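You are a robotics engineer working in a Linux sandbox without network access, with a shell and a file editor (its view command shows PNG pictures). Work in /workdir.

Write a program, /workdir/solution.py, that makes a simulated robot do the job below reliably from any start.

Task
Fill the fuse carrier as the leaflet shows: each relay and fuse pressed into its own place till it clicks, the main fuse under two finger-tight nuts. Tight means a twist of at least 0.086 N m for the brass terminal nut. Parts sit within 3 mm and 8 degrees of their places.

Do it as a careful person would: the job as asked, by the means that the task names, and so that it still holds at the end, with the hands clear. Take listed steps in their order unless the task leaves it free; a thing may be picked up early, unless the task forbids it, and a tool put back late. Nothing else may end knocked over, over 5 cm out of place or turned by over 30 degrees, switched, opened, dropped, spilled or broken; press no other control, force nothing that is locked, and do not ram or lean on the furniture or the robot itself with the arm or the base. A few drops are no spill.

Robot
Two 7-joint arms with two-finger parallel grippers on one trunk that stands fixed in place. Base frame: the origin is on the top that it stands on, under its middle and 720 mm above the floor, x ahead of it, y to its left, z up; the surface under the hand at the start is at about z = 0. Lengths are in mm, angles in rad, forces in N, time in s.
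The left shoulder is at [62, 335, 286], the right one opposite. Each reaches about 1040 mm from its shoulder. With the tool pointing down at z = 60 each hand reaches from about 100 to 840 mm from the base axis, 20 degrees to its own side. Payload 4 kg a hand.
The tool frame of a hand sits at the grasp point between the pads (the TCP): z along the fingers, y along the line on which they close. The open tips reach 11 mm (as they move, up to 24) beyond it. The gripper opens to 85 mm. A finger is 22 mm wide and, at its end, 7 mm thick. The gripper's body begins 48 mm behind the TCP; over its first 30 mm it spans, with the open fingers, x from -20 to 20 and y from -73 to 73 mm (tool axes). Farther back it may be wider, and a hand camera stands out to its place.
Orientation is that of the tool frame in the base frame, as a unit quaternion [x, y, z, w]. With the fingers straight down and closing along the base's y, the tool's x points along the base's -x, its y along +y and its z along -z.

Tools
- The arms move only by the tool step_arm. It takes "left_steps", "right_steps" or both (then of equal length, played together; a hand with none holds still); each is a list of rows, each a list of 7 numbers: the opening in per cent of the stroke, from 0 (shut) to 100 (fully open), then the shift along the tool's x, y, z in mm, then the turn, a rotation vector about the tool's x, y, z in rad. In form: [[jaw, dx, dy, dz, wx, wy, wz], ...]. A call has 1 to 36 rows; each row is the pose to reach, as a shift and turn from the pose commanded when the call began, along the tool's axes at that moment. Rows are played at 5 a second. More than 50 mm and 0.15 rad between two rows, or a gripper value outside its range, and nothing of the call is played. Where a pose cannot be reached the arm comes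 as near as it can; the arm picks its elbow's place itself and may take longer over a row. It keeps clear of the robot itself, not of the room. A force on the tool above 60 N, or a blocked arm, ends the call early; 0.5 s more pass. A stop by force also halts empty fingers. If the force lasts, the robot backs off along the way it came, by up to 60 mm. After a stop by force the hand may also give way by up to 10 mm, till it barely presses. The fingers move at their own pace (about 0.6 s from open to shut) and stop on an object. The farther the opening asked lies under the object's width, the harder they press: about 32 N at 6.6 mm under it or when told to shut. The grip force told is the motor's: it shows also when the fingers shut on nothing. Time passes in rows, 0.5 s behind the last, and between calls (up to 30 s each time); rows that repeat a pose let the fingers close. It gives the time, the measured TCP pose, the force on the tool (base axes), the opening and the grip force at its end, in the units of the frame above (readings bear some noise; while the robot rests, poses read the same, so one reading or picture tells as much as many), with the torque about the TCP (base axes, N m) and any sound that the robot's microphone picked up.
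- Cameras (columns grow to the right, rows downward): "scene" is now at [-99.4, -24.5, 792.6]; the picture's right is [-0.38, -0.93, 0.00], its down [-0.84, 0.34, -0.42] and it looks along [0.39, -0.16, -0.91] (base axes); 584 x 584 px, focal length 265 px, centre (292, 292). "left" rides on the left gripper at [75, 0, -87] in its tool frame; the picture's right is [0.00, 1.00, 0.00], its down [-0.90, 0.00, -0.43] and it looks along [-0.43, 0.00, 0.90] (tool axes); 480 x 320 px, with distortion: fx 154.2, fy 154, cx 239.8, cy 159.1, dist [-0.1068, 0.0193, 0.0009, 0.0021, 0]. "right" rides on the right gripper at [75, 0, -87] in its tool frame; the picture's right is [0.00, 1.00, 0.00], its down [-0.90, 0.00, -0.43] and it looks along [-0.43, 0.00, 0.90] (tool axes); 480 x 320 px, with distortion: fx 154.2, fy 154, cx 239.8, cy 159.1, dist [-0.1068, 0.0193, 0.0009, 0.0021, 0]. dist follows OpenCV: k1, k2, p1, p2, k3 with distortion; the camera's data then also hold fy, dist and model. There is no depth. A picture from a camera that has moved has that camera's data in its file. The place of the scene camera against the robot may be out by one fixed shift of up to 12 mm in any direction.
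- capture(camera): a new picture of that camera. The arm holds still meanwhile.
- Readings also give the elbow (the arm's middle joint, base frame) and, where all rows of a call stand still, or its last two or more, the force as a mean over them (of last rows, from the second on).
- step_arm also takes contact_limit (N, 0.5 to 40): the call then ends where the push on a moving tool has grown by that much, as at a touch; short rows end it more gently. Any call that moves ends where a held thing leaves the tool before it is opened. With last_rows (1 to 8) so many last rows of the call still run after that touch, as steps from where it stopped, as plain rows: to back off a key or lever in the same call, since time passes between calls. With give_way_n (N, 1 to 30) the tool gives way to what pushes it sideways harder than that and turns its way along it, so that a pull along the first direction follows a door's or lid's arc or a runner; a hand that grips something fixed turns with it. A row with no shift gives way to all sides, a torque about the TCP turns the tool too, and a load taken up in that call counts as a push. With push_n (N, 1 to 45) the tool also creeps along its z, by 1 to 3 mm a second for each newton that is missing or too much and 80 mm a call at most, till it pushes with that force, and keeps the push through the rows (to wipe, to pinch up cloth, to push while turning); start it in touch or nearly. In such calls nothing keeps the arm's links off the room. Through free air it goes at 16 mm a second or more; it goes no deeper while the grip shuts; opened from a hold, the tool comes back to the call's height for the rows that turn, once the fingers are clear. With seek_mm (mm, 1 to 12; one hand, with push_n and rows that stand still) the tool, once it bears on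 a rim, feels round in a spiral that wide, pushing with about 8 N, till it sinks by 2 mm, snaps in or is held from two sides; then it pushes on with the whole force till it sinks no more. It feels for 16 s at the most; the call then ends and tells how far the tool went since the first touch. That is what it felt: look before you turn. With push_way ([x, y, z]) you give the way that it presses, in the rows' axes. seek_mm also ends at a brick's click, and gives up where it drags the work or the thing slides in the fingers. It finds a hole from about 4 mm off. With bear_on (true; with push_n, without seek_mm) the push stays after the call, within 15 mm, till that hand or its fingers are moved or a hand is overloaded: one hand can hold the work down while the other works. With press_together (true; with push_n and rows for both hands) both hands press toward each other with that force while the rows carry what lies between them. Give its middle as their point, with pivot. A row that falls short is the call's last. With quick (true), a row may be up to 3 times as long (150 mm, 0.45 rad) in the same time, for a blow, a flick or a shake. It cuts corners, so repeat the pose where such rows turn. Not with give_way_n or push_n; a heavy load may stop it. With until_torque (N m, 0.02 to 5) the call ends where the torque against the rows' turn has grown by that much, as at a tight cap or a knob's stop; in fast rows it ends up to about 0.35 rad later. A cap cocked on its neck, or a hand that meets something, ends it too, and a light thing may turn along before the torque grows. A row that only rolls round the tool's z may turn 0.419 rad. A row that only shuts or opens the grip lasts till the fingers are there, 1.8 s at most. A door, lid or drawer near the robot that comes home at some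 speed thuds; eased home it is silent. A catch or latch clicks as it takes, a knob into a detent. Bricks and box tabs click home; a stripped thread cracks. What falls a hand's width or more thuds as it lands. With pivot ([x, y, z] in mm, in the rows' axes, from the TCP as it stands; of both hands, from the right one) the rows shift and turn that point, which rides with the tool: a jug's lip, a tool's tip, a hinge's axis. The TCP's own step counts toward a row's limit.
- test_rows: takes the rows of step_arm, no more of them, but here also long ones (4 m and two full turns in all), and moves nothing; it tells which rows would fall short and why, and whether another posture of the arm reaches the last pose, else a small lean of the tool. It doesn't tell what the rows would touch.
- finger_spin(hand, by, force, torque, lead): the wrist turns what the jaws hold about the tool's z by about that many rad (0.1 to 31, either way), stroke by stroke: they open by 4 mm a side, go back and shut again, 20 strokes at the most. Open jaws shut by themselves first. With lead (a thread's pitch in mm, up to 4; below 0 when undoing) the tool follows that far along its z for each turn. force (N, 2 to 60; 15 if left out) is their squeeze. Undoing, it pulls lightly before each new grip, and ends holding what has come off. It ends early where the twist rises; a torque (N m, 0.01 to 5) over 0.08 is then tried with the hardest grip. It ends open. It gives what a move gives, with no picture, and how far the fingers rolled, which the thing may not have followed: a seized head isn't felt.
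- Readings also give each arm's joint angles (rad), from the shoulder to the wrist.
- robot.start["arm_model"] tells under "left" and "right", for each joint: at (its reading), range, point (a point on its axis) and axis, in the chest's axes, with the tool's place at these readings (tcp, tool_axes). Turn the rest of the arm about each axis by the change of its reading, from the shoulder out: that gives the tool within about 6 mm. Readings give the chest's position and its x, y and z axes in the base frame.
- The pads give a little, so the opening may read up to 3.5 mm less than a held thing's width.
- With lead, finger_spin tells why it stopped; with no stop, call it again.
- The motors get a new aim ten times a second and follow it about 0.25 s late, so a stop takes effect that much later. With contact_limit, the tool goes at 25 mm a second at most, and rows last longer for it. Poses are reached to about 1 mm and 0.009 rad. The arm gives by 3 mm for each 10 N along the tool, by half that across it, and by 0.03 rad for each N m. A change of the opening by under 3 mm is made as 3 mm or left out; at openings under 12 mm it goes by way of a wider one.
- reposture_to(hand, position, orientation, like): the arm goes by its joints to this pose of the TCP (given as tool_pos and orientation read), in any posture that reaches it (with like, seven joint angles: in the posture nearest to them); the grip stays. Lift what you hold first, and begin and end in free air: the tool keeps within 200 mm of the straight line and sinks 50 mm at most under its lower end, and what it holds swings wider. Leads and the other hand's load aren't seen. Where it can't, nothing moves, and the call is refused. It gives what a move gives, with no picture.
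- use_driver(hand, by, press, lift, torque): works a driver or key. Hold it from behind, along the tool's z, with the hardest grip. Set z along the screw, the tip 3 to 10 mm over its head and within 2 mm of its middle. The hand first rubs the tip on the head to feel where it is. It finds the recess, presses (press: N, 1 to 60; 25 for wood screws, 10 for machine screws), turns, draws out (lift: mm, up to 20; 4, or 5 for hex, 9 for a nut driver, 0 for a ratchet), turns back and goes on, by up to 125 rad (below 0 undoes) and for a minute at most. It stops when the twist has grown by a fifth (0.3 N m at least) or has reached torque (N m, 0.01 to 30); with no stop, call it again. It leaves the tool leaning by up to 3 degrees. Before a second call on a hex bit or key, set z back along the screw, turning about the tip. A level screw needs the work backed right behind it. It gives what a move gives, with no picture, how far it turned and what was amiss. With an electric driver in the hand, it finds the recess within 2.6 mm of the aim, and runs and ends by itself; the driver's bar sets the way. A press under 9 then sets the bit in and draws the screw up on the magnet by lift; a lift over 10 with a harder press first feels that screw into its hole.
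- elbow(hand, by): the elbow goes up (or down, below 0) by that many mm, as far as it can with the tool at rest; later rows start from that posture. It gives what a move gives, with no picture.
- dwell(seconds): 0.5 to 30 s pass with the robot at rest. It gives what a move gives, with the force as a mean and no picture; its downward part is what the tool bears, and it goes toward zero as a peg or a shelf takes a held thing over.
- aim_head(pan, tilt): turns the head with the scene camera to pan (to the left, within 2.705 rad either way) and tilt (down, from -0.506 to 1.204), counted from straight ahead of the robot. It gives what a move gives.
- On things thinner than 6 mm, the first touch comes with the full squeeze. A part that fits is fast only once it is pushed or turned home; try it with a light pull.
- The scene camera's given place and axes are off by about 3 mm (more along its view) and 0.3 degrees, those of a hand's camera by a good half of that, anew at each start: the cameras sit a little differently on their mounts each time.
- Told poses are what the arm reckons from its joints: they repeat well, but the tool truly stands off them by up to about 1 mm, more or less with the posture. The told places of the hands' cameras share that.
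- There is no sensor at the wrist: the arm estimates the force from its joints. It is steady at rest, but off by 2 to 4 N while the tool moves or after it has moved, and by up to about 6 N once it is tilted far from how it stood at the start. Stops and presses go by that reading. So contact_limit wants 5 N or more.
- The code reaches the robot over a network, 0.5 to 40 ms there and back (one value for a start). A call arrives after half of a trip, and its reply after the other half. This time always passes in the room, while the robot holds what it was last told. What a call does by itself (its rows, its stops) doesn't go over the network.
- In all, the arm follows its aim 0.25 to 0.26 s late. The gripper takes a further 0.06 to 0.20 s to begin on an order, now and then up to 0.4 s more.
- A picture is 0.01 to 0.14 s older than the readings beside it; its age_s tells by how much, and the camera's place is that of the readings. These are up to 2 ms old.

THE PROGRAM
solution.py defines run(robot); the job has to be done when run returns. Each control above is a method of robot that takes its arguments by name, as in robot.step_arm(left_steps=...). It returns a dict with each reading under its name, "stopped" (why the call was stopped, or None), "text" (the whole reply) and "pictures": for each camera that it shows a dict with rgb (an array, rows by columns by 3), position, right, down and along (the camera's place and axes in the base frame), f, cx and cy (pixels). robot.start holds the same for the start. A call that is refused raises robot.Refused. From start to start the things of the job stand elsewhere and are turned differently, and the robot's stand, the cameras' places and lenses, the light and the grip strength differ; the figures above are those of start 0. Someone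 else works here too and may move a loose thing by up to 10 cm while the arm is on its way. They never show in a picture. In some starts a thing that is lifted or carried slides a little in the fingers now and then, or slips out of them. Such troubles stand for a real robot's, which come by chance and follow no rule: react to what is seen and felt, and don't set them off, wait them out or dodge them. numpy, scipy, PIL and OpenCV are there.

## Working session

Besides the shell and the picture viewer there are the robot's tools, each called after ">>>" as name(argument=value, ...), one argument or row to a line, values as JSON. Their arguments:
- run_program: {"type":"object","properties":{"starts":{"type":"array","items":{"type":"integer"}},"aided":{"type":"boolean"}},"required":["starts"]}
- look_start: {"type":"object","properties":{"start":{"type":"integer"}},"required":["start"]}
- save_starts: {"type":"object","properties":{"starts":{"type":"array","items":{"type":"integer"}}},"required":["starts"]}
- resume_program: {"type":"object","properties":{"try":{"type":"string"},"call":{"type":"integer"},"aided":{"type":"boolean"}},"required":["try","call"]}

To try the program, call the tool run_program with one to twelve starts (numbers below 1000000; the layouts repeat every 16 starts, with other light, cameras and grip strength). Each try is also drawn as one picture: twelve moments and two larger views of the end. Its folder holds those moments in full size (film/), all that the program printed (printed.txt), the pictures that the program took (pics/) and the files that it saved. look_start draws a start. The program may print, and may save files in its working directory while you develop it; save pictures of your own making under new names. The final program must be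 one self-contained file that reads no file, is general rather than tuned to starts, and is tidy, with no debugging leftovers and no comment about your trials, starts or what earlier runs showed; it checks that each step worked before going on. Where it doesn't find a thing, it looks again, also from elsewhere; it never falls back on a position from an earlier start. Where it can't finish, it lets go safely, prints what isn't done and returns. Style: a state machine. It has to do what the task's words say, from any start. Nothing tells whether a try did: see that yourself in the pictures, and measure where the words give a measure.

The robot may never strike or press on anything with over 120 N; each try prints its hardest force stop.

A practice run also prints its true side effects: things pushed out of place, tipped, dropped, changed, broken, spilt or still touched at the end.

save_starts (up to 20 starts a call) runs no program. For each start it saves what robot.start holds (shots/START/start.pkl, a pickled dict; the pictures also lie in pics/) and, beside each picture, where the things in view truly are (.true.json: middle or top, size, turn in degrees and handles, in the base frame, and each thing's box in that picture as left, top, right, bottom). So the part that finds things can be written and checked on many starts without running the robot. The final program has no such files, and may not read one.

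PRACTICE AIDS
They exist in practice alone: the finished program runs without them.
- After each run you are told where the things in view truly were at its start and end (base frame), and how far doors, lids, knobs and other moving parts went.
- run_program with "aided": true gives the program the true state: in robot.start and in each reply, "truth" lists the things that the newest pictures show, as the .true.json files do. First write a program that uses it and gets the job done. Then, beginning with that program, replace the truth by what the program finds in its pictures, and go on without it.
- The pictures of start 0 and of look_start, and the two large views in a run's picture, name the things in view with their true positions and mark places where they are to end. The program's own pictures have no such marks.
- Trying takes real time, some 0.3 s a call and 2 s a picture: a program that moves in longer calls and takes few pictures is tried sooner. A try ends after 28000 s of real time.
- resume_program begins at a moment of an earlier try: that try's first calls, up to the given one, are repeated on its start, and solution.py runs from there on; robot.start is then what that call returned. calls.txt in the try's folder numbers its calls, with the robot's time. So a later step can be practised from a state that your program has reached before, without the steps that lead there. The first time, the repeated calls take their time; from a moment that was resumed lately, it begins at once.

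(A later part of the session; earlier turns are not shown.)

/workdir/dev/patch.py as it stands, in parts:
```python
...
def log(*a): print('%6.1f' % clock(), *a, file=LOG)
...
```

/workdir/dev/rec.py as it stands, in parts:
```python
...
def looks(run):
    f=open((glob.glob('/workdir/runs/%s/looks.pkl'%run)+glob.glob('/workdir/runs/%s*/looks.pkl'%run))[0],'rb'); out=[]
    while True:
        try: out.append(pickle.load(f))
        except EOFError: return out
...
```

```bash
cd /workdir && grep -h "snap" runs/0{0,1}*/{log,printed}.txt 2>/dev/null | grep -v "push_n': 32\|push_n: 32" | grep -o "push_n[^,}]*\|contact_limit[^,}]*" | sort | uniq -c; cat > dev/z11.py <<'EOF'
# slips
import glob,re,sys
for f in sorted(sum([glob.glob('/workdir/runs/%s*/log.txt'%r) for r in sys.argv[1:]],[])):
    T=open(f).read().split('\n'); t0=0; carry=0; out=[]; held=False; st=''
    for i,l in enumerate(T):
        if 'STATE' in l:
            w=l.split(); h=' left ' in l or ' right ' in l; t=float(w[0])
            if held: carry+=t-t0
            if h and not held: tp=t
            held=h; t0=t; st=w[2]
        if 'left the fingers' in l:
            P=re.findall(r'\[([-\d. ]+)\] gap',T[i-1]); out.append('%s@%s+%.0fs z%s'%(' '.join(l.split()[3:5]),st,float(l.split()[0])-tp,P and P[0].split()[2]))
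    print(f.split('/')[3],'carry %.0f'%carry,out)
EOF
python3 dev/z11.py 018 019 020; python3 - <<'EOF'
exec(open('/workdir/dev/rec.py').read())
for r in looks('020_start48')[55::12]:
    print(r['n'],[(t['name'][:5],t['centre'],t['yaw'],t['tilt']) for t in r['truth'] if 'relay' in t['name']])
EOF
```

```text
018_start19 carry 796 []
018_start25 carry 813 []
018_start26 carry 758 []
018_start27 carry 816 []
018_start28 carry 706 ['yellow cartridge@hand_over+4s z350.']
018_start29 carry 745 []
018_start30 carry 771 ['black relay@hand_over+19s z167.7']
018_start31 carry 740 []
018_start33 carry 745 []
018_start36 carry 728 []
018_start38 carry 759 []
018_start40 carry 680 ['yellow blade@pick+78s z124.2', 'yellow blade@line_up+6s z86.1', 'yellow blade@pick+33s z129.8', 'yellow blade@pick+23s z123.6', 'yellow blade@pick+41s z120.3', 'yellow blade@pick+82s z65.8', 'yellow blade@pick+47s z122.', 'yellow blade@pick+23s z114.1', 'yellow blade@pick+91s z66.9', 'yellow blade@pick+48s z108.3', 'yellow blade@pick+48s z119.4', 'yellow blade@pick+25s z67.7', 'yellow blade@pick+50s z119.9', 'yellow blade@pick+78s z130.6', 'yellow blade@line_up+1s z67.5', 'yellow blade@pick+30s z127.8', 'yellow blade@pick+23s z130.1', 'yellow blade@line_up+1s z91.6', 'yellow blade@pick+34s z122.6', 'yellow blade@pick+48s z126.1', 'yellow blade@pick+28s z122.8', 'yellow blade@park+9s z86.5']
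019_start104 carry 0 []
019_start24 carry 0 []
019_start40 carry 0 []
019_start56 carry 0 []
019_start72 carry 0 []
019_start8 carry 0 []
019_start88 carry 0 []
020_start120 carry 855 ['green cartridge@hand_over+4s z76.8']
020_start39 carry 713 []
020_start41 carry 858 ['blue relay@line_up+34s z143.7', 'yellow cartridge@line_up+32s z136.9', 'green blade@hand_over+8s z99.3']
020_start43 carry 953 ['red blade@press_home+40s z92.', 'orange blade@press_home+33s z87.5']
020_start44 carry 771 ['black relay@park+4s z124.3']
020_start47 carry 448 []
020_start48 carry 860 []
020_start49 carry 781 []
020_start50 carry 816 []
020_start52 carry 758 []
020_start53 carry 949 ['blue relay@hand_over+6s z132.3', 'pink cartridge@line_up+30s z116.']
020_start54 carry 760 []
55 [('black', [313.0, -98.0, 50.0], -90.0, 0), ('grey ', [313.0, -143.0, 50.0], -90.0, 1), ('black', [313.0, -188.0, 50.0], -90.0, 0), ('blue ', [313.0, -233.0, 131.0], -90.0, 1)]
67 [('black', [313.0, -98.0, 50.0], -90.0, 0), ('grey ', [313.0, -143.0, 50.0], -90.0, 1), ('black', [313.0, -187.0, 50.0], -90.0, 4), ('blue ', [313.0, -231.0, 52.0], -90.0, 9)]
79 [('black', [313.0, -98.0, 50.0], -90.0, 0), ('grey ', [313.0, -143.0, 50.0], -90.0, 1), ('black', [313.0, -187.0, 50.0], -90.0, 4), ('blue ', [313.0, -231.0, 52.0], -90.0, 9)]
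91 [('black', [313.0, -98.0, 50.0], -90.0, 0), ('grey ', [313.0, -143.0, 50.0], -90.0, 1), ('black', [313.0, -187.0, 50.0], -90.0, 4), ('blue ', [313.0, -231.0, 52.0], -90.0, 9)]
103 [('black', [313.0, -98.0, 50.0], -90.0, 0), ('grey ', [313.0, -143.0, 50.0], -90.0, 1), ('black', [313.0, -187.0, 50.0], -90.0, 4), ('blue ', [313.0, -231.0, 52.0], -90.0, 9)]
115 [('black', [313.0, -98.0, 50.0], -90.0, 0), ('grey ', [313.0, -143.0, 50.0], -90.0, 1), ('black', [313.0, -187.0, 50.0], -90.0, 4), ('blue ', [313.0, -231.0, 52.0], -90.0, 9)]
127 [('black', [313.0, -98.0, 50.0], -90.0, 0), ('grey ', [313.0, -143.0, 50.0], -90.0, 1), ('black', [313.0, -187.0, 50.0], -90.0, 4), ('blue ', [313.0, -231.0, 52.0], -90.0, 9)]
```

```bash
cd /workdir; wc -l src/*.py; ls dev; ls runs | tail -15
```

```text
   110 src/10_base.py
   189 src/15_shapes.py
    62 src/20_chain.py
   110 src/25_room.py
   133 src/30_view.py
   158 src/35_furniture.py
   437 src/40_parts.py
   486 src/45_arm.py
   363 src/50_plan.py
    37 src/55_search.py
   438 src/60_job.py
  2523 total
Q.pkl
ba.py
base.py
build.py
carriers.pkl
dbg.py
e1.py
e2.py
e3.py
ed.py
exp.py
fake.py
geo.py
job1.py
kin0.py
lay.py
ld.py
lg.sh
m2.py
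m3.py
m4.py
many.sh
meas1.py
mkheld.py
mkset.py
patch.py
rec.py
seat.py
sh.py
sum.py
t1.py
t10.py
t11.py
t12.py
t13.py
t2.py
t3.py
t4.py
t5.py
t6.py
t7.py
t8.py
t9.py
tr.py
v1.py
v10.py
v11.py
v12.py
v13.py
v14.py
v15.py
v16.py
v17.py
v18.py
v19.py
v2.py
v3.py
v4.py
v5.py
v6.py
v7.py
v8.py
v9.py
w1.py
w10.py
w2.py
w3.py
w4.py
w5.py
w6.py
w7.py
w8.py
w9.py
x.py
y1.py
y10.py
y11.py
y2.py
y3.py
y4.py
y5.py
y6.py
y7.py
y8.py
y9.py
z1.py
z10.py
z11.py
z2.py
z3.py
z4.py
z5.py
z6.py
z7.py
z8.py
z9.py
019_start72
019_start8
019_start88
020_start120
020_start39
020_start41
020_start43
020_start44
020_start47
020_start48
020_start49
020_start50
020_start52
020_start53
020_start54
```

```bash
cd /workdir; cat src/60_job.py
```

```text
# ---------------------------------------------------------------- the job

MOST_TROUBLES = 12          # in one step
MOST_STATES = 200
PRESS_FORCE = 32.0
THREAD_PITCH = 1.25
MOST_STROKES = 75


class Job:
    """The state machine. Each state is a method that returns the next state, or None at the end."""

    def __init__(self, robot):
        self.rig = Rig(robot)
        self.room, self.arms = self.rig.room, self.rig.arms
        self.search = self.planner = None
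        self.to_do = list(range(len(LEAFLET)))
        self.step = None
        self.thing = None           # the part that the step works on
        self.grasp = None           # how it is held
        self.move = None            # the planned move that puts it home
        self.meeting = None
        self.goal = None            # the tool's pose at that move's end, as seen from near
        self.thread_left = None     # how far a nut that is on its stud still has to go down
        self.attempt = None         # the arm and the pose that are being tried
        self.misses = 0             # what has gone amiss since the part was taken up
        self.troubles = self.states = 0
        self.looks = 0              # places searched in this step
        self.blanks = 0             # close looks in this step that showed no part
        self.rounds = 0

    def run(self):
        state = self.survey
        while state:
            self.states += 1
            try:
                state = state()
                if self.states > MOST_STATES and state not in (None, self.give_up, self.next_step, self.finish):
                    state = self.give_up
            except Trouble as trouble:
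                print(f"{self.title(self.step)}: {trouble}")
                self.troubles, self.misses = self.troubles + 1, self.misses + 1
                state = self.recover

    @staticmethod
    def title(step):
        if step is None:
            return "looking round"
        kind, colour, x, y = LEAFLET[step]
        return f"{colour} {kind.name} for ({x:.0f}, {y:.0f})"

    @property
    def holder(self):
        return next((arm for arm in self.arms if arm.load), None)

    def go(self, move):
        """Brings an arm to the start of a move; empty fingers take their opening first."""
        self.attempt = (move.arm, move.tool)
        if not move.arm.load:
            move.arm.move(opening=move.opening)
        move.arm.travel(move.station)

    # ------------------------------------------------ getting to know the room

    def survey(self):
        """Finds the bench, the carrier, the leaflet and the rack with the head's camera."""
        room, rig = self.room, self.rig
        if self.troubles:
            rig.call("aim_head", pan=0.35 * (self.troubles % 3 - 1), tilt=1.1)
            for arm in self.arms:
                arm.make_way([block(250, 0, 250, 100 + 40 * self.troubles, 0, 900)], 30)
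        view = rig.view((rig.robot.capture(camera="scene") if self.troubles else rig.robot.start)["pictures"]["scene"])
        room.bench = find_bench(view)
        room.carrier = None if room.bench is None else find_carrier(view, room.bench)
        room.leaflet = None if room.carrier is None else find_leaflet(view, room)
        if room.leaflet is None:
            raise Trouble("the carrier and its leaflet don't show")
        room.rack = find_rack([view], room.carrier)
        return self.calibrate

    def calibrate(self):
        """Each hand looks at the carrier from three sides; that fixes the carrier and the cameras' mounts."""
        room, pictures, fits = self.room, [], []
        for arm in self.arms:
            arm.mount_error = np.eye(4)
            posture, views = overhead_posture(arm, room), []
            for roll in np.array([2.1, 0, -2.1]) * math.copysign(1, arm.joints[6]):
                arm.travel(Station(arm, None, np.append(posture[:6], roll)[None, None], np.zeros(1)))
                arm.move(opening=FULL_GAP, hold=2)
                pictures.append((arm, arm.picture(), dict(self.rig.readings)))
                views.append(self.rig.view(pictures[-1][1], arm))
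            sightings = [openings_in(view, room.carrier, 30) for view in views]
            if sorted(len(points) for points, _ in sightings)[1] < 8:
                raise Trouble(f"the {arm.hand} camera doesn't make out the carrier's sockets")
            carrier, arm.mount_error = fit_carrier(views, sightings, room.carrier, (20, 20, 0.7, 0.002, 0.002, 0.1),
                                                   (2, 2, 3, 0.005, 0.005, 0.005))
            fits.append(carrier)
        carrier = between(*fits, 0.5)
        carrier = pose((*carrier[:2, 3], CARRIER_HEIGHT), turn(Z * turn_of(carrier[:3, :3])[2]))
        shift = carrier[:3, 3] - room.carrier[:3, 3]
        room.bench, room.carrier, room.leaflet = room.bench + shift[:2], carrier, moved(room.leaflet, shift)
        rack = find_rack([self.rig.view_as_at(*picture) for picture in pictures], carrier)
        room.rack = rack if rack is not None or room.rack is None else moved(room.rack, shift)
        self.search = Search(room)
        for picture in pictures:
            self.search.note(self.rig.view_as_at(*picture))
        return self.next_step

    # ------------------------------------------------ finding and taking up a part

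    def next_step(self):
        self.troubles = self.states = self.looks = self.blanks = 0
        self.attempt = self.thread_left = None
        if not self.to_do:
            self.step = None
            return self.check_all
        self.step = self.to_do.pop(0)
        self.planner = Planner(self.rig, self.step)
        return self.find

    def find(self):
        """Chooses a loose part of the step's sort, or else looks at one more stretch of the bench."""
        sort = LEAFLET[self.step][:2]
        things = ([thing for thing in self.room.loose if thing.sort == sort]
                  or [thing for thing in self.room.loose if sort in thing.others and thing.examined <= self.looks // 12])
        if things:
            self.thing = max(things, key=lambda thing: thing.merit - 0.2 * thing.failures)
            return self.inspect
        self.looks += 1
        station = self.planner.lookout(*self.search.target(), whim=min(self.looks / 10, 3))
        if station:
            self.go_and_look(station)
            self.search.note(station.arm.look())
        return self.find

    def go_and_look(self, station):
        self.attempt = (station.arm, station.poses[-1])
        station.arm.travel(station)
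        station.arm.move(opening=FULL_GAP, hold=2)
        self.attempt = None

    def inspect(self):
        """Looks at the chosen part from close by, from two sides; after a failure or in doubt, from new ones."""
        thing, room = self.thing, self.room
        whim, aslant = min(1.5 * (thing.failures + self.blanks), 4), thing.examined and room.in_doubt(thing)
        move = self.planner.pick(thing) if thing.kind is self.planner.kind and not (whim or aslant) else None
        in_sight = (move and room.hidden(thing.middle, move.station.poses[0]) < 0.3
                    and hand_clearance(move.station.poses[0], FULL_GAP, self.planner.fixed) > 3)
        station = move.station if in_sight else self.planner.lookout(thing.middle, 185, whim + aslant, aslant)
        thing.failures += 1
        if not station:
            room.loose.remove(thing)
            raise Trouble("no hand gets near enough to look")
        self.go_and_look(station)
        views = station.arm.look_twice(thing.middle)
        room.forget_doubles(thing)
        self.thing = found = examine(views, thing, room)
        room.loose.remove(thing)
        if found:
            found.examined, found.failures, found.shade = thing.examined + 1, thing.failures - 1, thing.shade
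            if found.colour in PLAIN:
                judge_shade(views, found, room.wanted())
            room.loose.append(found)
        else:
            self.blanks += 1
            self.search.miss(thing.middle, 0.7 ** self.blanks)
        self.search.note(views[0])
        if found not in room.loose or found.kind is not self.planner.kind:
            return self.find
        return self.inspect if room.in_doubt(found) else self.pick if found.sort == LEAFLET[self.step][:2] else self.find

    def pick(self):
        """Takes the part up from above."""
        thing = self.thing
        move = self.planner.pick(thing) if thing.failures % 4 < 3 else None
        thing.failures += 1
        if not move:
            return self.drag
        arm = move.arm
        self.go(move)
        arm.close_on(move.tool, move.grasp)
        self.room.loose.remove(thing)
        self.grasp, self.misses = move.grasp, 0
        arm.take(thing, thing.frame)
        if not arm.lift_off():
            arm.load = None
            self.room.loose.append(thing)
            raise Trouble("it sticks")
        self.attempt = None
        arm.withdraw()
        return self.carry

    def drag(self):
        """Slides a part that can't be gripped where it lies into the open, under the shut finger tips."""
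        move = self.planner.dragging(self.thing)
        if not move:
            raise Trouble("there is no room to take it")
        arm, (above, start, end, away) = move.arm, move.station.poses
        self.go(move)
        arm.retreat = [above]
        if not arm.move(backed(start, -8), pace=5, contact_limit=6) or apart(arm.tool, start)[0] > 8:
            raise Trouble("the finger tips don't meet the part")
        shift = end[:3, 3] - start[:3, 3]
        arm.retreat = [away]
        arm.push(6, moved(arm.aim, shift), hold=2, pace=2.5)
        arm.withdraw()
        self.attempt, self.thing.frame = None, moved(self.thing.frame, shift)
        return self.inspect

    # ------------------------------------------------ bringing it to its place

    def carry(self):
        """Decides whether the hand can put the part home, hands it over, or lays it down to take it anew."""
        arm = self.holder
        grasp = self.grasp = Grasp(inverse(arm.grip), arm.gap, rough=self.grasp.rough, margin=0.05)
        if self.misses >= 2:
            return self.park
        self.move = self.planner.seating(arm, grasp)
        if self.move:
            return self.line_up
        for self.move in itertools.islice(self.planner.take_overs(arm, grasp), 0, 12, 4):
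            self.meeting = self.planner.meeting(arm, grasp, self.move)
            if self.meeting:
                return self.hand_over
        return self.park

    def measure_grip(self, views):
        """Brings the held part's place in the fingers up to date."""
        arm = self.holder
        arm.take(self.thing, held_frame(views, self.thing, arm.tool, arm.gap))

    def hand_over(self):
        """The other hand takes the part by its top."""
        giver, (giving, taking), thing = self.holder, self.meeting, self.thing
        taker = giver.other
        giver.travel(giving)
        taker.move(opening=self.move.grasp.width + 14)
        taker.travel(taking, alone=True)
        self.measure_grip([giver.look(), taker.look()])
        held = Grasp(inverse(giver.grip), giver.gap, margin=0.05)
        for move in self.planner.take_overs(giver, held):
            tool = thing.frame @ move.grasp.tool
            distance, angle = apart(tool, taking.poses[-1])
            if distance < 20 and angle < 0.4 and taker.can_go_to(tool):
                break
        else:
            self.misses += 0.5
            return self.carry
        taker.close_on(tool, move.grasp)
        taker.retreat, giver.load, self.grasp = [], None, move.grasp
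        giver.retreat = [backed(giver.aim, STAND_OFF)]
        giver.move(opening=held.width + 11, hold=2)
        taker.take(thing, thing.frame)
        giver.withdraw()
        self.measure_grip([taker.look(), giver.look()])
        return self.carry

    def park(self):
        """Lays the part on a free spot."""
        move = self.planner.parking(self.holder, self.grasp)
        if not move:
            raise Trouble("there is no spot to lay it down")
        self.lay_down(move)
        return self.inspect

    def lay_down(self, move):
        arm = move.arm
        self.go(move)
        arm.retreat = [arm.aim]
        arm.move(moved(move.tool, -Z), pace=6, contact_limit=6)
        self.thing.failures = 0
        self.room.loose.append(self.thing)
        arm.let_go(move.opening)

    def shift_seen(self, view, point):
        """How far the carrier shows aside from where it is thought to be at a point; that varies with the posture."""
        carrier = self.room.carrier
        view.free &= 1 - view.cover(self.room.fitted_solids() + self.thing.solids(), 1)
        seen = fit_carrier([view], [openings_in(view, carrier, 0)], carrier, (1.2, 1.2, 0.3, 0, 0, 0.006), np.zeros(6))[0]
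        return (apply(seen @ inverse(carrier), point) - point) * (1, 1, 0)

    def line_up(self):
        """Over the place, measures the part in the fingers and the carrier, and comes down to just over the rim."""
        arm, move = self.holder, self.move
        self.go(move)
        arm.move(hold=2)
        view = arm.look()
        self.measure_grip([view])
        self.goal = moved(move.frame, self.shift_seen(view, move.frame[:3, 3])) @ inverse(arm.grip)
        distance, angle = apart(self.goal, move.tool)
        if distance > 6 or angle > 0.1:
            self.misses += 0.5
            return self.carry
        arm.retreat = [moved(self.goal, Z * OVER_RIM), arm.aim]
        arm.trim(moved(self.goal, Z * (self.thing.kind.entry + 8)))
        return {MAIN: self.lay_on_studs, NUT: self.set_on_stud}.get(self.thing.kind, self.press_home)

    # ------------------------------------------------ fitting it

    def height(self):
        """How far the held part still is over its seat."""
        return self.move.arm.tool[2, 3] - self.goal[2, 3]

    def lower(self):
        """Goes straight down till the part touches."""
        arm = self.move.arm
        arm.move(moved(arm.aim, -Z * (self.height() + 3)), pace=2, contact_limit=6)

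    def settle(self, height):
        """Lowers the part over studs to under a height, feeling for the way where it catches."""
        self.lower()
        for _ in range(2):
            if self.height() > height:
                self.move.arm.push(10, seek_mm=4)
                self.lower()
        if self.height() > height:
            raise Trouble(f"it stays {self.height():.0f} mm over its seat")

    def press_home(self):
        """Pushes a relay or fuse into its socket till it clicks."""
        arm, clicks = self.move.arm, self.rig.clicks
        self.lower()
        for feel in (False, True, False):
            if self.rig.clicks == clicks and feel:
                arm.push(PRESS_FORCE, seek_mm=4)
            elif self.rig.clicks == clicks and self.height() < self.thing.kind.entry - 2.5:
                arm.push(PRESS_FORCE)
        if self.rig.clicks == clicks:
            raise Trouble(f"no click, {self.height():.0f} mm over the seat")
        arm.let_go(self.move.opening)
        return self.done

    def lay_on_studs(self):
        """Lowers the main fuse over both studs."""
        self.settle(4.5)
        self.move.arm.let_go(self.move.opening)
        return self.done

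    def set_on_stud(self):
        """Lowers a nut till it sits on its stud's thread."""
        self.settle(2.7)
        if self.height() < -4:
            raise Trouble("the nut goes down beside its stud")
        self.thread_left = THREAD_LENGTH
        self.move.arm.let_go(self.move.opening)
        return self.tighten

    def tighten(self):
        """Turns the nut down, a sixth of a turn with each stroke, till it is tight.

        A nut that still turns lies flat between the pads. A tight one stays, and its corners wedge them apart:
        that takes some 0.25 N m, well over what is asked, and shows in the gap.
        """
        move = self.planner.wrenching()
        if not move:
            raise Trouble("there is no room to turn the nut")
        arm, firm = move.arm, 0
        self.go(move)
        arm.move(hold=2)
        shift = self.shift_seen(arm.look(), move.frame[:3, 3])
        tool, stud = moved(move.tool, shift), move.frame[:3, 3] + shift
        arm.retreat = [moved(tool, Z * OVER_RIM), arm.aim]
        arm.reach(arm.retreat[0])
        arm.reach(swing_of(tool, stud, self.thread_left)[-1], pace=5, contact_limit=10)
        for _ in range(MOST_STROKES):
            gaps = arm.wrench(swing_of(tool, stud, self.thread_left))
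            firm = firm + 1 if min(gaps) > 11 and WEDGED_GAP < max(gaps) < 16 else 0
            if firm >= 3 and self.thread_left < 2.5:
                arm.let_go(move.opening)
                return self.done
            if max(gaps) < 11 and self.thread_left == 0:
                self.thread_left = None
                self.search.miss(stud)
                raise Trouble("the nut isn't on its stud")
            sunk = -1.5 if max(gaps) > 16 else 1.5 if min(gaps) < 11 else THREAD_PITCH / 6
            self.thread_left = float(np.clip(self.thread_left - sunk, 0, 15))
        self.troubles += 4
        raise Trouble("the nut doesn't get tight")

    def done(self):
        self.room.fitted[self.step] = Thing(*LEAFLET[self.step][:2], self.room.place(self.step))
        return self.next_step

    # ------------------------------------------------ when things go wrong, and the end

    def recover(self):
        """Gets the hands into free air and takes the step up again where it stands."""
        if self.troubles > MOST_TROUBLES + 4:
            return self.report
        if self.attempt:
            self.planner.shun(*self.attempt)
            self.attempt = None
        for arm in self.arms:
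            if arm.load and arm.gap < 5:
                arm.load = None
                self.search.miss(arm.tool[:3, 3])
            if arm.retreat and not arm.load and arm.opening < 5:
                arm.move(opening=arm.gap + 8)
            arm.withdraw()
        if self.troubles > MOST_TROUBLES:
            return self.give_up
        if self.step is None:
            return self.check_all if self.search else self.survey
        return self.carry if self.holder else self.find if self.thread_left is None else self.tighten

    def give_up(self):
        """Lays down what is held and leaves the step undone."""
        move = self.holder and self.planner.parking(self.holder, self.grasp)
        if move:
            self.lay_down(move)
        return self.finish if self.step is None or self.holder else self.next_step

    def check_all(self):
        """Looks the carrier over. Steps that were left undone, or whose sockets show empty, get another round."""
        station = self.planner.lookout(apply(self.room.carrier, Y * 25), 200)
        if station:
            self.go_and_look(station)
            empty = openings_in(station.arm.look(), self.room.carrier, 0)[0][:, :2]
            for step, (kind, _, *place) in enumerate(LEAFLET):
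                if kind in (RELAY, BLADE) and np.count_nonzero(np.abs(empty - place).max(axis=1) < 9) > 1:
                    self.room.fitted.pop(step, None)
        self.rounds += 1
        self.to_do = [step for step in range(len(LEAFLET)) if step not in self.room.fitted and self.rounds < 2]
        return self.next_step if self.to_do else self.finish

    def finish(self):
        """Takes the hands clear of the work."""
        for arm in self.arms:
            arm.make_way(self.room.furniture(), 150)
        return self.report

    def report(self):
        missing = [self.title(step) for step in range(len(LEAFLET)) if step not in self.room.fitted]
        print("Not done: " + "; ".join(missing) if missing else "The carrier is filled.")


def run(robot):
    Job(robot).run()
```

```bash
cd /workdir; cat src/45_arm.py
```

```text
# ---------------------------------------------------------------- moving the arms

# Balls that enclose an arm: shares of the upper arm and forearm, and places in the tool frame, with their radii.
UPPER_BALLS = np.array([(0.45, 58), (0.6, 58), (0.74, 58), (0.87, 58), (1.0, 62)])
FORE_BALLS = np.array([(0.25, 52), (0.5, 48), (0.75, 48), (1.0, 52)])
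WRIST_BALLS = np.array([(0, 0, -255, 48), (0, 0, -200, 50), (30, 0, -175, 42)], float)
HAND_BALLS = np.array([(0, 0, -120, 60), (86, 0, -97, 29), (-40, 0, -100, 28), (0, 45, -62, 41), (0, -45, -62, 41),
                       (0, 32, -25, 32), (0, -32, -25, 32), (0, 20, 8, 25), (0, -20, 8, 25), (0, 0, 28, 33)], float)
BALL_RADII = np.concatenate([UPPER_BALLS[:, 1], FORE_BALLS[:, 1], WRIST_BALLS[:, 3], HAND_BALLS[:, 3]])
LINKS = slice(0, len(BALL_RADII) - len(HAND_BALLS))
HAND = slice(LINKS.stop, None)
TRAVEL_MARGIN = 14.0
LOW, MIDDLING, HIGH = 320, 450, 620     # ceilings for the tool on its way
NUT_WIDTH = 14.5
WEDGED_GAP = 13.9           # the pads on a nut's flats stand closer than this
PULL_FORCE = 29.0


def travel_cost(a, b):
    """About the time for a move by the joints."""
    span = np.abs(a - b)
    return 0.7 * span.max(axis=-1) + 0.1 * span.sum(axis=-1)


def joint_path(a, b):
    """Postures along a move by the joints, close enough for no part of the arm to jump."""
    return np.linspace(a, b, math.ceil(np.abs(b - a) @ (14, 14, 11, 11, 6, 6, 2)) + 2)


def shortened(waypoints, free):
    """A path without the waypoints that it can do without, and with the others drawn in."""
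    for _ in range(3):
        i = 1
        while i < len(waypoints) - 1:
            before, after = waypoints[i - 1], waypoints[i + 1]
            inward = 0.7 * waypoints[i] + 0.15 * (before + after)
            if free(before, after):
                del waypoints[i]
                continue
            if free(before, inward) and free(inward, after):
                waypoints[i] = inward
            i += 1
    return waypoints


class Station:
    """The postures in which an arm can go straight through some poses, each row with its cost."""

    def __init__(self, arm, poses, postures, costs):
        self.arm, self.poses, self.postures, self.costs = arm, poses, postures, costs

    def __bool__(self):
        return len(self.costs) > 0

    def costs_from(self, joints):
        return self.costs + travel_cost(joints[..., None, :], self.postures[:, 0])

    def cost(self):
        return self.costs_from(self.arm.joints).min()

    def only(self, rows):
        return Station(self.arm, self.poses, self.postures[rows], self.costs[rows])


class Arm:
    """One arm with its hand, its camera and what it holds."""

    def __init__(self, rig, hand):
        self.rig, self.hand = rig, hand
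        self.chain = Chain(rig.readings["arm_model"][hand], np.array(rig.readings["chest position"]))
        self.side = np.sign(self.chain.shoulder[1])
        self.aim, self.opening = self.tool, self.gap
        self.mount_error = np.eye(4)
        self.load = None            # the thing that it holds
        self.grip = None            # that thing's frame in the tool frame
        self.retreat = []           # the poses by which it draws back while it is among things
        self.top_colour = None      # the bench's colour as its camera shows it
        self.random = np.random.default_rng(0)

    def reading(self, name):
        return np.array(self.rig.readings[f"{self.hand}_{name}"], float)

    @property
    def tool(self):
        return pose(self.reading("tool_pos"), Rotation.from_quat(self.reading("orientation")).as_matrix())

    @property
    def joints(self):
        return self.reading("joint angles")

    @property
    def gap(self):
        return float(np.clip(self.reading("finger_gap"), 0, FULL_GAP))

    @property
    def other(self):
        return next(arm for arm in self.rig.arms if arm is not self)

    # ------------------------------------------------ its shape

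    def balls(self, joints):
        elbow, wrist, tcp, rotation = (part[:, None] for part in self.chain.forward(joints))
        riding = np.vstack([WRIST_BALLS, HAND_BALLS])[:, :3] @ rotation[:, 0].transpose(0, 2, 1) + tcp
        upper = self.chain.shoulder + UPPER_BALLS[:, :1] * (elbow - self.chain.shoulder)
        return np.concatenate([upper, elbow + FORE_BALLS[:, :1] * (wrist - elbow), riding], axis=1)

    def solids(self, joints=None):
        """The links and the hand as they stand, or would in a posture."""
        elbow, wrist, tcp, rotation = (part[0] for part in self.chain.forward(self.joints if joints is None else joints))
        tool = self.tool if joints is None else pose(tcp, rotation)
        upper, fore = unit(elbow - self.chain.shoulder), unit(wrist - elbow)
        links = [rod(self.chain.shoulder + 40 * upper, elbow + 50 * upper, 60),
                 rod(elbow - 45 * fore, wrist + 45 * fore, 52),
                 disc(0, 0, 50, -self.chain.hand - 45, -145).placed(tool),
                 block(35, 0, 35, 46, -190, -150).placed(tool)]
        return links + placed(hand_solids(round(self.gap)), tool)

    @staticmethod
    def own_room(balls):
        """How far the hand stays from its own upper arm."""
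        spans = np.linalg.norm(balls[:, HAND, None] - balls[:, None, :len(UPPER_BALLS)], axis=-1)
        return (spans - BALL_RADII[HAND, None] - UPPER_BALLS[:, 1]).min(axis=(1, 2))

    def clearance(self, joints, bulk, which=slice(None)):
        """How far the arm stays from the solids and from itself, in each of a stack of postures."""
        balls = self.balls(joints)
        return np.minimum((bulk.distance(balls[:, which]) - BALL_RADII[which]).min(axis=1), self.own_room(balls))

    # ------------------------------------------------ planning

    def discomfort(self, joints):
        """The cost of postures near a joint's end or a singularity, flipped, low, high, far across or behind."""
        slack = self.chain.slack(joints)
        cost = 3 * np.maximum(0.4 - slack, 0).sum(axis=1) + 4 * np.maximum(0.35 - np.abs(joints[:, 5]), 0)
        cost += 2 * np.maximum(0.2 - np.abs(joints[:, 1]), 0) + 6 * np.maximum(0.6 - joints[:, 3], 0)
        elbow, wrist, tcp, _ = self.chain.forward(joints)
        cost += 1.5 * (joints[:, 5] < 0) + np.maximum(np.abs(joints[:, 0]) - 1.6, 0)
        cost += np.maximum(tcp[:, 2] - 420, 0) / 50 + np.maximum(-tcp[:, 0], 0) / 60
        cost += np.maximum(480 - elbow[:, 2], 0) / 150 + np.maximum(-self.side * wrist[:, 1] - 150, 0) / 250
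        return np.where((slack.min(axis=1) > 0.03) & (joints[:, 3] > 0.25), cost, np.inf)

    def station(self, poses, bulk=None):
        """The ways to stand at the first of some poses so that straight moves reach the others."""
        postures, costs = None, None
        for tool in reversed(poses):
            joints = self.chain.postures(tool)
            if not len(joints):
                return Station(self, poses, np.zeros((0, len(poses), 7)), np.zeros(0))
            cost = self.discomfort(joints)
            if bulk is not None:
                room = self.clearance(joints, bulk, LINKS)
                cost = np.where(room > 4, cost + np.maximum(30 - room, 0) / 20, np.inf)
            if postures is None:
                postures, costs = joints[:, None], cost
            else:
                jump = (np.abs(joints[:, None] - postures[:, 0]) * (1, 1, 1, 1, 1, 1, 0.3)).max(axis=-1)
                nearest = jump.argmin(axis=1)
                jump = jump.min(axis=1)
                costs = np.where(jump < 0.7, np.maximum(costs[nearest], cost) + jump, np.inf)
                postures = np.concatenate([joints[:, None], postures[nearest]], axis=1)
        return Station(self, poses, postures, costs).only(np.isfinite(costs))

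    def can_go_to(self, target):
        """Whether a short straight move keeps the links off the room and off the other arm."""
        station = self.station([self.aim, target], Bulk(self.rig.room.solids() + self.other.solids()))
        return bool(station) and np.abs(station.postures[:, 0] - self.joints).max(axis=1).min() < 0.3

    def room_table(self, joints, bulk, ceiling):
        """All the distances that a stack of postures has to keep. Under a lower ceiling the tool stays over the bench."""
        balls, tcp = self.balls(joints), self.chain.forward(joints)[2]
        room = bulk.distances(balls).reshape(*balls.shape[:2], -1) - BALL_RADII[:, None]
        room = np.c_[room.reshape(len(joints), -1), self.own_room(balls), ceiling - tcp[:, 2]]
        if ceiling < HIGH:
            low, high = self.rig.room.bench
            room = np.c_[room, tcp[:, :2] - low - 60, high - 150 - tcp[:, :2]]
        return room

    def route(self, goal, bulk, ceiling):
        """Waypoints of a free path by the joints, or None. Two trees of postures grow till they meet.

        What is closer than the margin at either end may only fall back from there.
        """
        ends = np.array([self.joints, goal])
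        at_ends = self.room_table(ends, bulk, ceiling)

        def free(a, b):
            path = joint_path(a, b)
            away = np.abs(path - ends[:, None]).max(axis=2, keepdims=True)
            needed = np.minimum((at_ends[:, None] - 2 + 15 * away).min(axis=0), TRAVEL_MARGIN)
            return bool((self.room_table(path, bulk, ceiling) >= needed).all())

        if free(*ends):
            return list(ends)
        trees = [[[ends[0]]], [[ends[1]]]]
        for count in range(500):
            spread = min(0.2 + count / 300, 1.0) * np.array([1, 1, 1, 1, 1, 1, 0.4])
            aim = self.random.normal(ends[0] + self.random.uniform(-0.2, 1.2) * (ends[1] - ends[0]), spread)
            aim = np.clip(aim, self.chain.range[:, 0] + 0.12, self.chain.range[:, 1] - 0.12)
            branches = []
            for tree, reach in zip(trees[::1 - 2 * (count % 2)], (0.5, 9)):
                branch = tree[travel_cost(np.array([branch[-1] for branch in tree]), aim).argmin()]
                aim = branch[-1] + (aim - branch[-1]) * min(1, reach / np.abs(aim - branch[-1]).max())
                if not free(branch[-1], aim):
                    break
                tree.append(branch + [aim])
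                branches.append(tree[-1])
            else:
                first, second = branches[::1 - 2 * (count % 2)]
                return shortened(first + second[-2::-1], free)
        return None

    def obstacles(self):
        room = self.rig.room
        parts = [Solid(thing.frame, np.ptp(thing.kind.corners, axis=0) / 2) for thing in [*room.loose, *room.fitted.values()]]
        return Bulk(room.bounds() + room.fixtures() + room.berth() + self.other.solids() + parts)

    # ------------------------------------------------ moving

    def repose(self, joints):
        """Moves by the joints, and tells whether it came to that posture.

        What the robot refuses is done in halves, and at last on a straight line.
        """
        _, _, tcp, rotation = (part[0] for part in self.chain.forward(joints))
        try:
            self.rig.call("reposture_to", hand=self.hand, position=tcp.tolist(), like=joints.tolist(),
                          orientation=Rotation.from_matrix(rotation).as_quat().tolist())
            self.aim = pose(tcp, rotation)
        except Refusal:
            if np.abs(joints - self.joints).max() > 0.6:
                return self.repose((self.joints + joints) / 2) and self.repose(joints)
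            self.move(pose(tcp, rotation))
        short = np.linalg.norm(self.tool[:3, 3] - tcp)
        if self.rig.stopped or short > 10:
            self.aim = self.tool
            self.check_hold()
            raise Trouble(f"the {self.hand} arm ended {short:.0f} mm from its aim: {self.rig.stopped}")
        self.check_hold()
        return np.abs(self.joints - joints).max() < 0.55

    def follow(self, waypoints):
        """Moves through postures, in stretches over which the tool keeps near a straight line. Tells whether it got through."""
        for path in map(joint_path, waypoints, waypoints[1:]):
            tcp, i = self.chain.forward(path)[2], 0
            while i < len(path) - 1:
                for j in range(len(path) - 1, i, -1):
                    stray = np.linalg.norm(tcp[i:j + 1] - np.linspace(tcp[i], tcp[j], j - i + 1), axis=1).max()
                    if stray < 150 and tcp[i:j + 1, 2].min() > min(tcp[i, 2], tcp[j, 2]) - 30:
                        break
                if not self.repose(path[j]):
                    return False
                i = j
        return True

    def make_way(self, solids, wanted):
        """Draws back toward its own side, so that some solids have the wanted room or as much as may be."""
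        bulk, avoid, now = self.obstacles(), Bulk(solids), self.joints
        room = self.clearance(now, avoid)[0]
        if room > wanted / 2:
            return
        goals = []
        for azimuth, radius, height in self.random.uniform((-0.1, 280, -60), (1.6, 560, 160), (14, 3)):
            offset = (radius * math.cos(azimuth), self.side * radius * math.sin(azimuth), height)
            goals.append(self.chain.postures(pose(self.chain.shoulder + offset, DOWN)))
        goals = np.vstack(goals)
        goals[:, 6] = np.clip(now[6], -2.5, 2.5)
        goals = goals[np.argsort(travel_cost(goals, now))[:400]]
        goals = np.vstack([now + share * (goals - now) for share in (0.35, 0.65, 1)])
        rooms = self.clearance(goals, avoid)
        costs = self.discomfort(goals) + travel_cost(goals, now) + np.maximum(wanted - rooms, 0) / 12
        costs[(rooms < max(room, 0) + 10) | (self.clearance(goals, bulk) < 30)] = np.inf
        for row in np.argsort(costs)[:30:10]:
            waypoints = np.isfinite(costs[row]) and self.route(goals[row], bulk, MIDDLING if self.load else HIGH)
            if waypoints and self.follow(waypoints):
                return

    def fits_beside(self, postures, bulk):
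        """Whether the arm keeps off some solids in a stack of postures, be it narrowly with its hand."""
        _, _, tcp, rotation = self.chain.forward(postures[0])
        return (self.clearance(postures, bulk, LINKS).min() > 10
                and hand_clearance(pose(tcp[0], rotation[0]), self.gap, bulk, 9) > 8)

    def travel(self, station, alone=False):
        """Goes through free air to a station's first pose, a load as low as may be.

        The other arm makes way unless it has to stay.
        """
        for attempt, (share, ceiling) in enumerate(((0, LOW), (0, MIDDLING), (0, MIDDLING), (0.1, MIDDLING),
                                                    (0.25, MIDDLING), (0, HIGH), (0.1, HIGH), (0.5, HIGH))):
            if attempt == 2 and not self.load:
                self.make_way(self.other.solids(), 200)
            crowded = self.clearance(station.postures[:, 0], Bulk(self.other.solids()), LINKS) < 15
            afar = np.abs(station.postures[:, 0] - self.joints).max(axis=1) > 0.3
            order = np.argsort(station.costs_from(self.joints) + afar + crowded * (9 if alone else 1))
            postures = station.postures[order[int(share * len(order))]]
            if not alone:
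                swept = [*np.linspace(self.joints, postures[0], 7)[0 if self.load else 4:], postures[-1]]
                self.other.make_way([solid for joints in swept for solid in self.solids(joints)], 150 if self.load else 80)
            if self.fits_beside(postures, Bulk(self.other.solids())):
                waypoints = self.route(postures[0], self.obstacles(), ceiling if self.load else HIGH)
                if waypoints and self.follow(waypoints):
                    return
        raise Trouble(f"the {self.hand} arm finds no free way")

    def play(self, steps, **options):
        """Goes through pairs of an opening and a pose. Tells whether the call was stopped."""
        back, (self.opening, target) = inverse(self.aim), steps[-1]
        rows = [[100 * opening / FULL_GAP, *(back @ tool)[:3, 3].tolist(), *turn_of((back @ tool)[:3, :3]).tolist()]
                for opening, tool in steps]
        self.rig.call("step_arm", **{f"{self.hand}_steps": rows}, **options)
        strayed = self.rig.stopped or "push_n" in options or apart(self.tool, target)[0] > 12
        self.aim = self.tool if strayed else target
        self.check_hold()
        return bool(self.rig.stopped)

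    def move(self, target=None, opening=None, pace=40.0, hold=1, **options):
        """Moves the tool on a straight line and holds it there for some rows. Tells whether that was stopped."""
        opening = self.opening if opening is None else float(min(opening, FULL_GAP))
        target = self.aim if target is None else target
        distance, angle = apart(self.aim, target)
        count = min(math.ceil(max(distance / pace, angle / 0.13)), 32) or 1
        shares = np.minimum(np.arange(1, count + hold + 1) / count, 1)
        return self.play([(opening, between(self.aim, target, share)) for share in shares], **options)

    def reach(self, target, slack=3.0, **options):
        """A straight move that has to arrive."""
        self.move(target, **options)
        distance, angle = apart(self.tool, target)
        if distance > slack or angle > slack / 60:
            raise Trouble(f"the {self.hand} hand ended {distance:.0f} mm from its aim: {self.rig.stopped}")

    def trim(self, target):
        """Takes out what the tool falls short of a pose."""
        self.reach(target, hold=2)
        for _ in range(2):
            error = target[:3, 3] - self.tool[:3, 3]
            if np.linalg.norm(error) > 0.45:
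                self.move(moved(self.aim, error), hold=2)

    def push(self, force, target=None, hold=9, **options):
        """Presses straight down, or with a force below zero pulls straight up."""
        self.move(target, hold=hold, push_n=abs(force), push_way=(-np.sign(force) * self.aim[2, :3]).tolist(), **options)

    def wrench(self, swing):
        """Opens, swings back through five poses, shuts, and goes through them. Gives the gaps midway and at the end.

        It ends early if the nut's corners wedge the pads apart, or squeeze them off.
        """
        gaps, wide = [], NUT_WIDTH + 8
        back = [(wide, tool) for tool in [self.aim] + swing[-2::-1] + swing[:1]]
        for steps in (back + [(0, tool) for tool in swing[:3]], [(0, tool) for tool in swing[3:]]):
            if self.play(steps, quick=True):
                if "left the tool" not in self.rig.stopped:
                    raise Trouble(f"the stroke was stopped: {self.rig.stopped}")
                self.move(opening=wide, hold=2)
                return [NUT_WIDTH]
            gaps.append(self.gap)
            if self.gap > WEDGED_GAP:
                break
        return gaps

    def close_on(self, tool, grasp):
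        """From a stand-off, goes to a grasp and shuts the fingers; they have to meet the part's width."""
        opening, self.retreat = self.opening, [self.aim]
        touched = self.move(tool, pace=6, contact_limit=8)
        short = apart(self.tool, tool)[0]
        if short > (3 if touched else 4):
            raise Trouble(f"the fingers end {short:.0f} mm short of the part: {self.rig.stopped}")
        if touched:
            self.move(moved(self.aim, 0.8 * unit(self.retreat[0][:3, 3] - tool[:3, 3])))
        self.move(opening=0, hold=2)
        gap = self.gap
        if gap < 5 or abs(gap - grasp.width) > (12 if grasp.rough else 4.6 if grasp.width == NUT.high[0] * 2 else 2.5):
            self.move(opening=opening)
            raise Trouble(f"the fingers shut at {gap:.0f} mm, not at {grasp.width:.0f}")

    def lift_off(self):
        """Raises what it has gripped, and tells whether that came. A part that sticks is drawn out by a steady pull."""
        start = self.tool[2, 3]
        if not self.move(between(self.aim, self.retreat[0], 0.22), pace=5, contact_limit=12):
            return True
        for _ in range(10):
            self.push(-PULL_FORCE, hold=31)
            if self.tool[2, 3] > start + 25:
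                return True
        return False

    def let_go(self, opening):
        self.load = None
        self.move(opening=opening, hold=2)
        self.withdraw()

    def withdraw(self):
        """Goes back out of the narrow place that the hand is in."""
        while self.retreat:
            self.move(self.retreat.pop(0), pace=25)

    def check_hold(self):
        if self.load and self.gap < 5:
            raise Trouble(f"the {self.load.name} has left the fingers")
        if self.load:
            self.load.frame = self.tool @ self.grip

    def take(self, thing, frame):
        """Notes that the shut fingers hold a part, which they have centred and squared between them."""
        grip = inverse(self.tool) @ frame
        across = grip[:3, np.abs(grip[1, :3]).argmax()]
        grip = twisted(grip, turn_of(turn_onto(across, np.sign(across[1]) * Y)))
        grip[1, 3] -= apply(grip, (thing.kind.low + thing.kind.high) / 2)[1]
        self.load, self.grip = thing, grip
        self.check_hold()

    def picture(self):
        return self.rig.robot.capture(camera=self.hand)["pictures"][self.hand]

    def look(self):
        return self.rig.view(self.picture(), self)

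    def look_twice(self, target):
        """Two views of a point, with the hand turned about its fingers between them."""
        views, bulk = [self.look()], self.obstacles()

        def room(roll):
            joints = self.joints + np.append(np.zeros(6), roll * self.chain.sign[6])
            turned = [rolled_by(self.aim, roll * share) for share in (0.33, 0.67, 1)]
            least = min(20 * self.chain.slack(joints)[6], *(hand_clearance(tool, self.gap, bulk, 8) for tool in turned))
            return least * (1 - 0.6 * self.rig.room.hidden(target, turned[-1]))

        roll = max((0.7, -0.7, 0.4, -0.4), key=room)
        self.move(rolled_by(self.aim, roll) if room(roll) > 2 else backed(self.aim, 40), hold=3)
        return views + [self.look()]


class Rig:
    """The robot: its latest readings, its arms and the room that it knows."""

    def __init__(self, robot):
        self.robot, self.readings = robot, dict(robot.start)
        self.arms = [Arm(self, hand) for hand in HANDS]
        self.room = Room([arm.chain.shoulder for arm in self.arms])
        self.clicks = 0

    @property
    def stopped(self):
        return self.readings.get("stopped")

    def call(self, name, **arguments):
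        try:
            self.readings.update(getattr(self.robot, name)(**arguments))
        except self.robot.Refused as refusal:
            raise Refusal(f"{name} was refused: {refusal}") from None
        self.clicks += bool(re.search(r"heard:.*(snap|click)", self.readings["text"]))

    def view_as_at(self, owner, picture, readings):
        """The view of a picture that was taken at earlier readings."""
        now, self.readings = self.readings, readings
        view, self.readings = self.view(picture, owner), now
        return view

    def view(self, picture, owner=None):
        """A picture, with what the robot hides in it marked and, once the room is known, its colours sorted."""
        view, behind = View(picture, owner.mount_error if owner else np.eye(4)), []
        load = next((arm.load for arm in self.arms if arm.load), None)
        bulky = POST[:3] + self.room.columns
        for arm in self.arms:
            solids = arm.solids()
            links, hand = (solids[:2], solids[4:-4]) if arm is owner else (solids[:4], solids[4:])
            if arm.load:
                side = apply(inverse(arm.tool), view.eye)[1]
                behind = [finger for finger, sign in zip(hand[:6], (-1, 1) * 3) if sign * side < arm.gap / 2]
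            if arm is owner or arm.load:
                view.free &= 1 - view.cover([solid for solid in hand if solid not in behind], 0.5)
            bulky = bulky + links + ([] if arm is owner or arm.load else hand)
        if load:
            beside = Bulk(bulky).distances(np.linspace(view.eye, load.middle, 12)[:-1]).min(axis=0) > 18
            behind += itertools.compress(bulky, beside)
        view.free &= 1 - view.cover([solid for solid in bulky if solid not in behind], 3)
        if owner:
            view.expect(self.room, behind)
            top = (greenness(view.rgb) > 0.06) & (view.bare > 0)
            if top.sum() > 8000 or owner.top_colour is None:
                owner.top_colour = np.median(view.rgb[top], axis=0) if top.any() else 90 * TOP_TONE
            view.tints = Tints(view, owner.top_colour)
        return view
```

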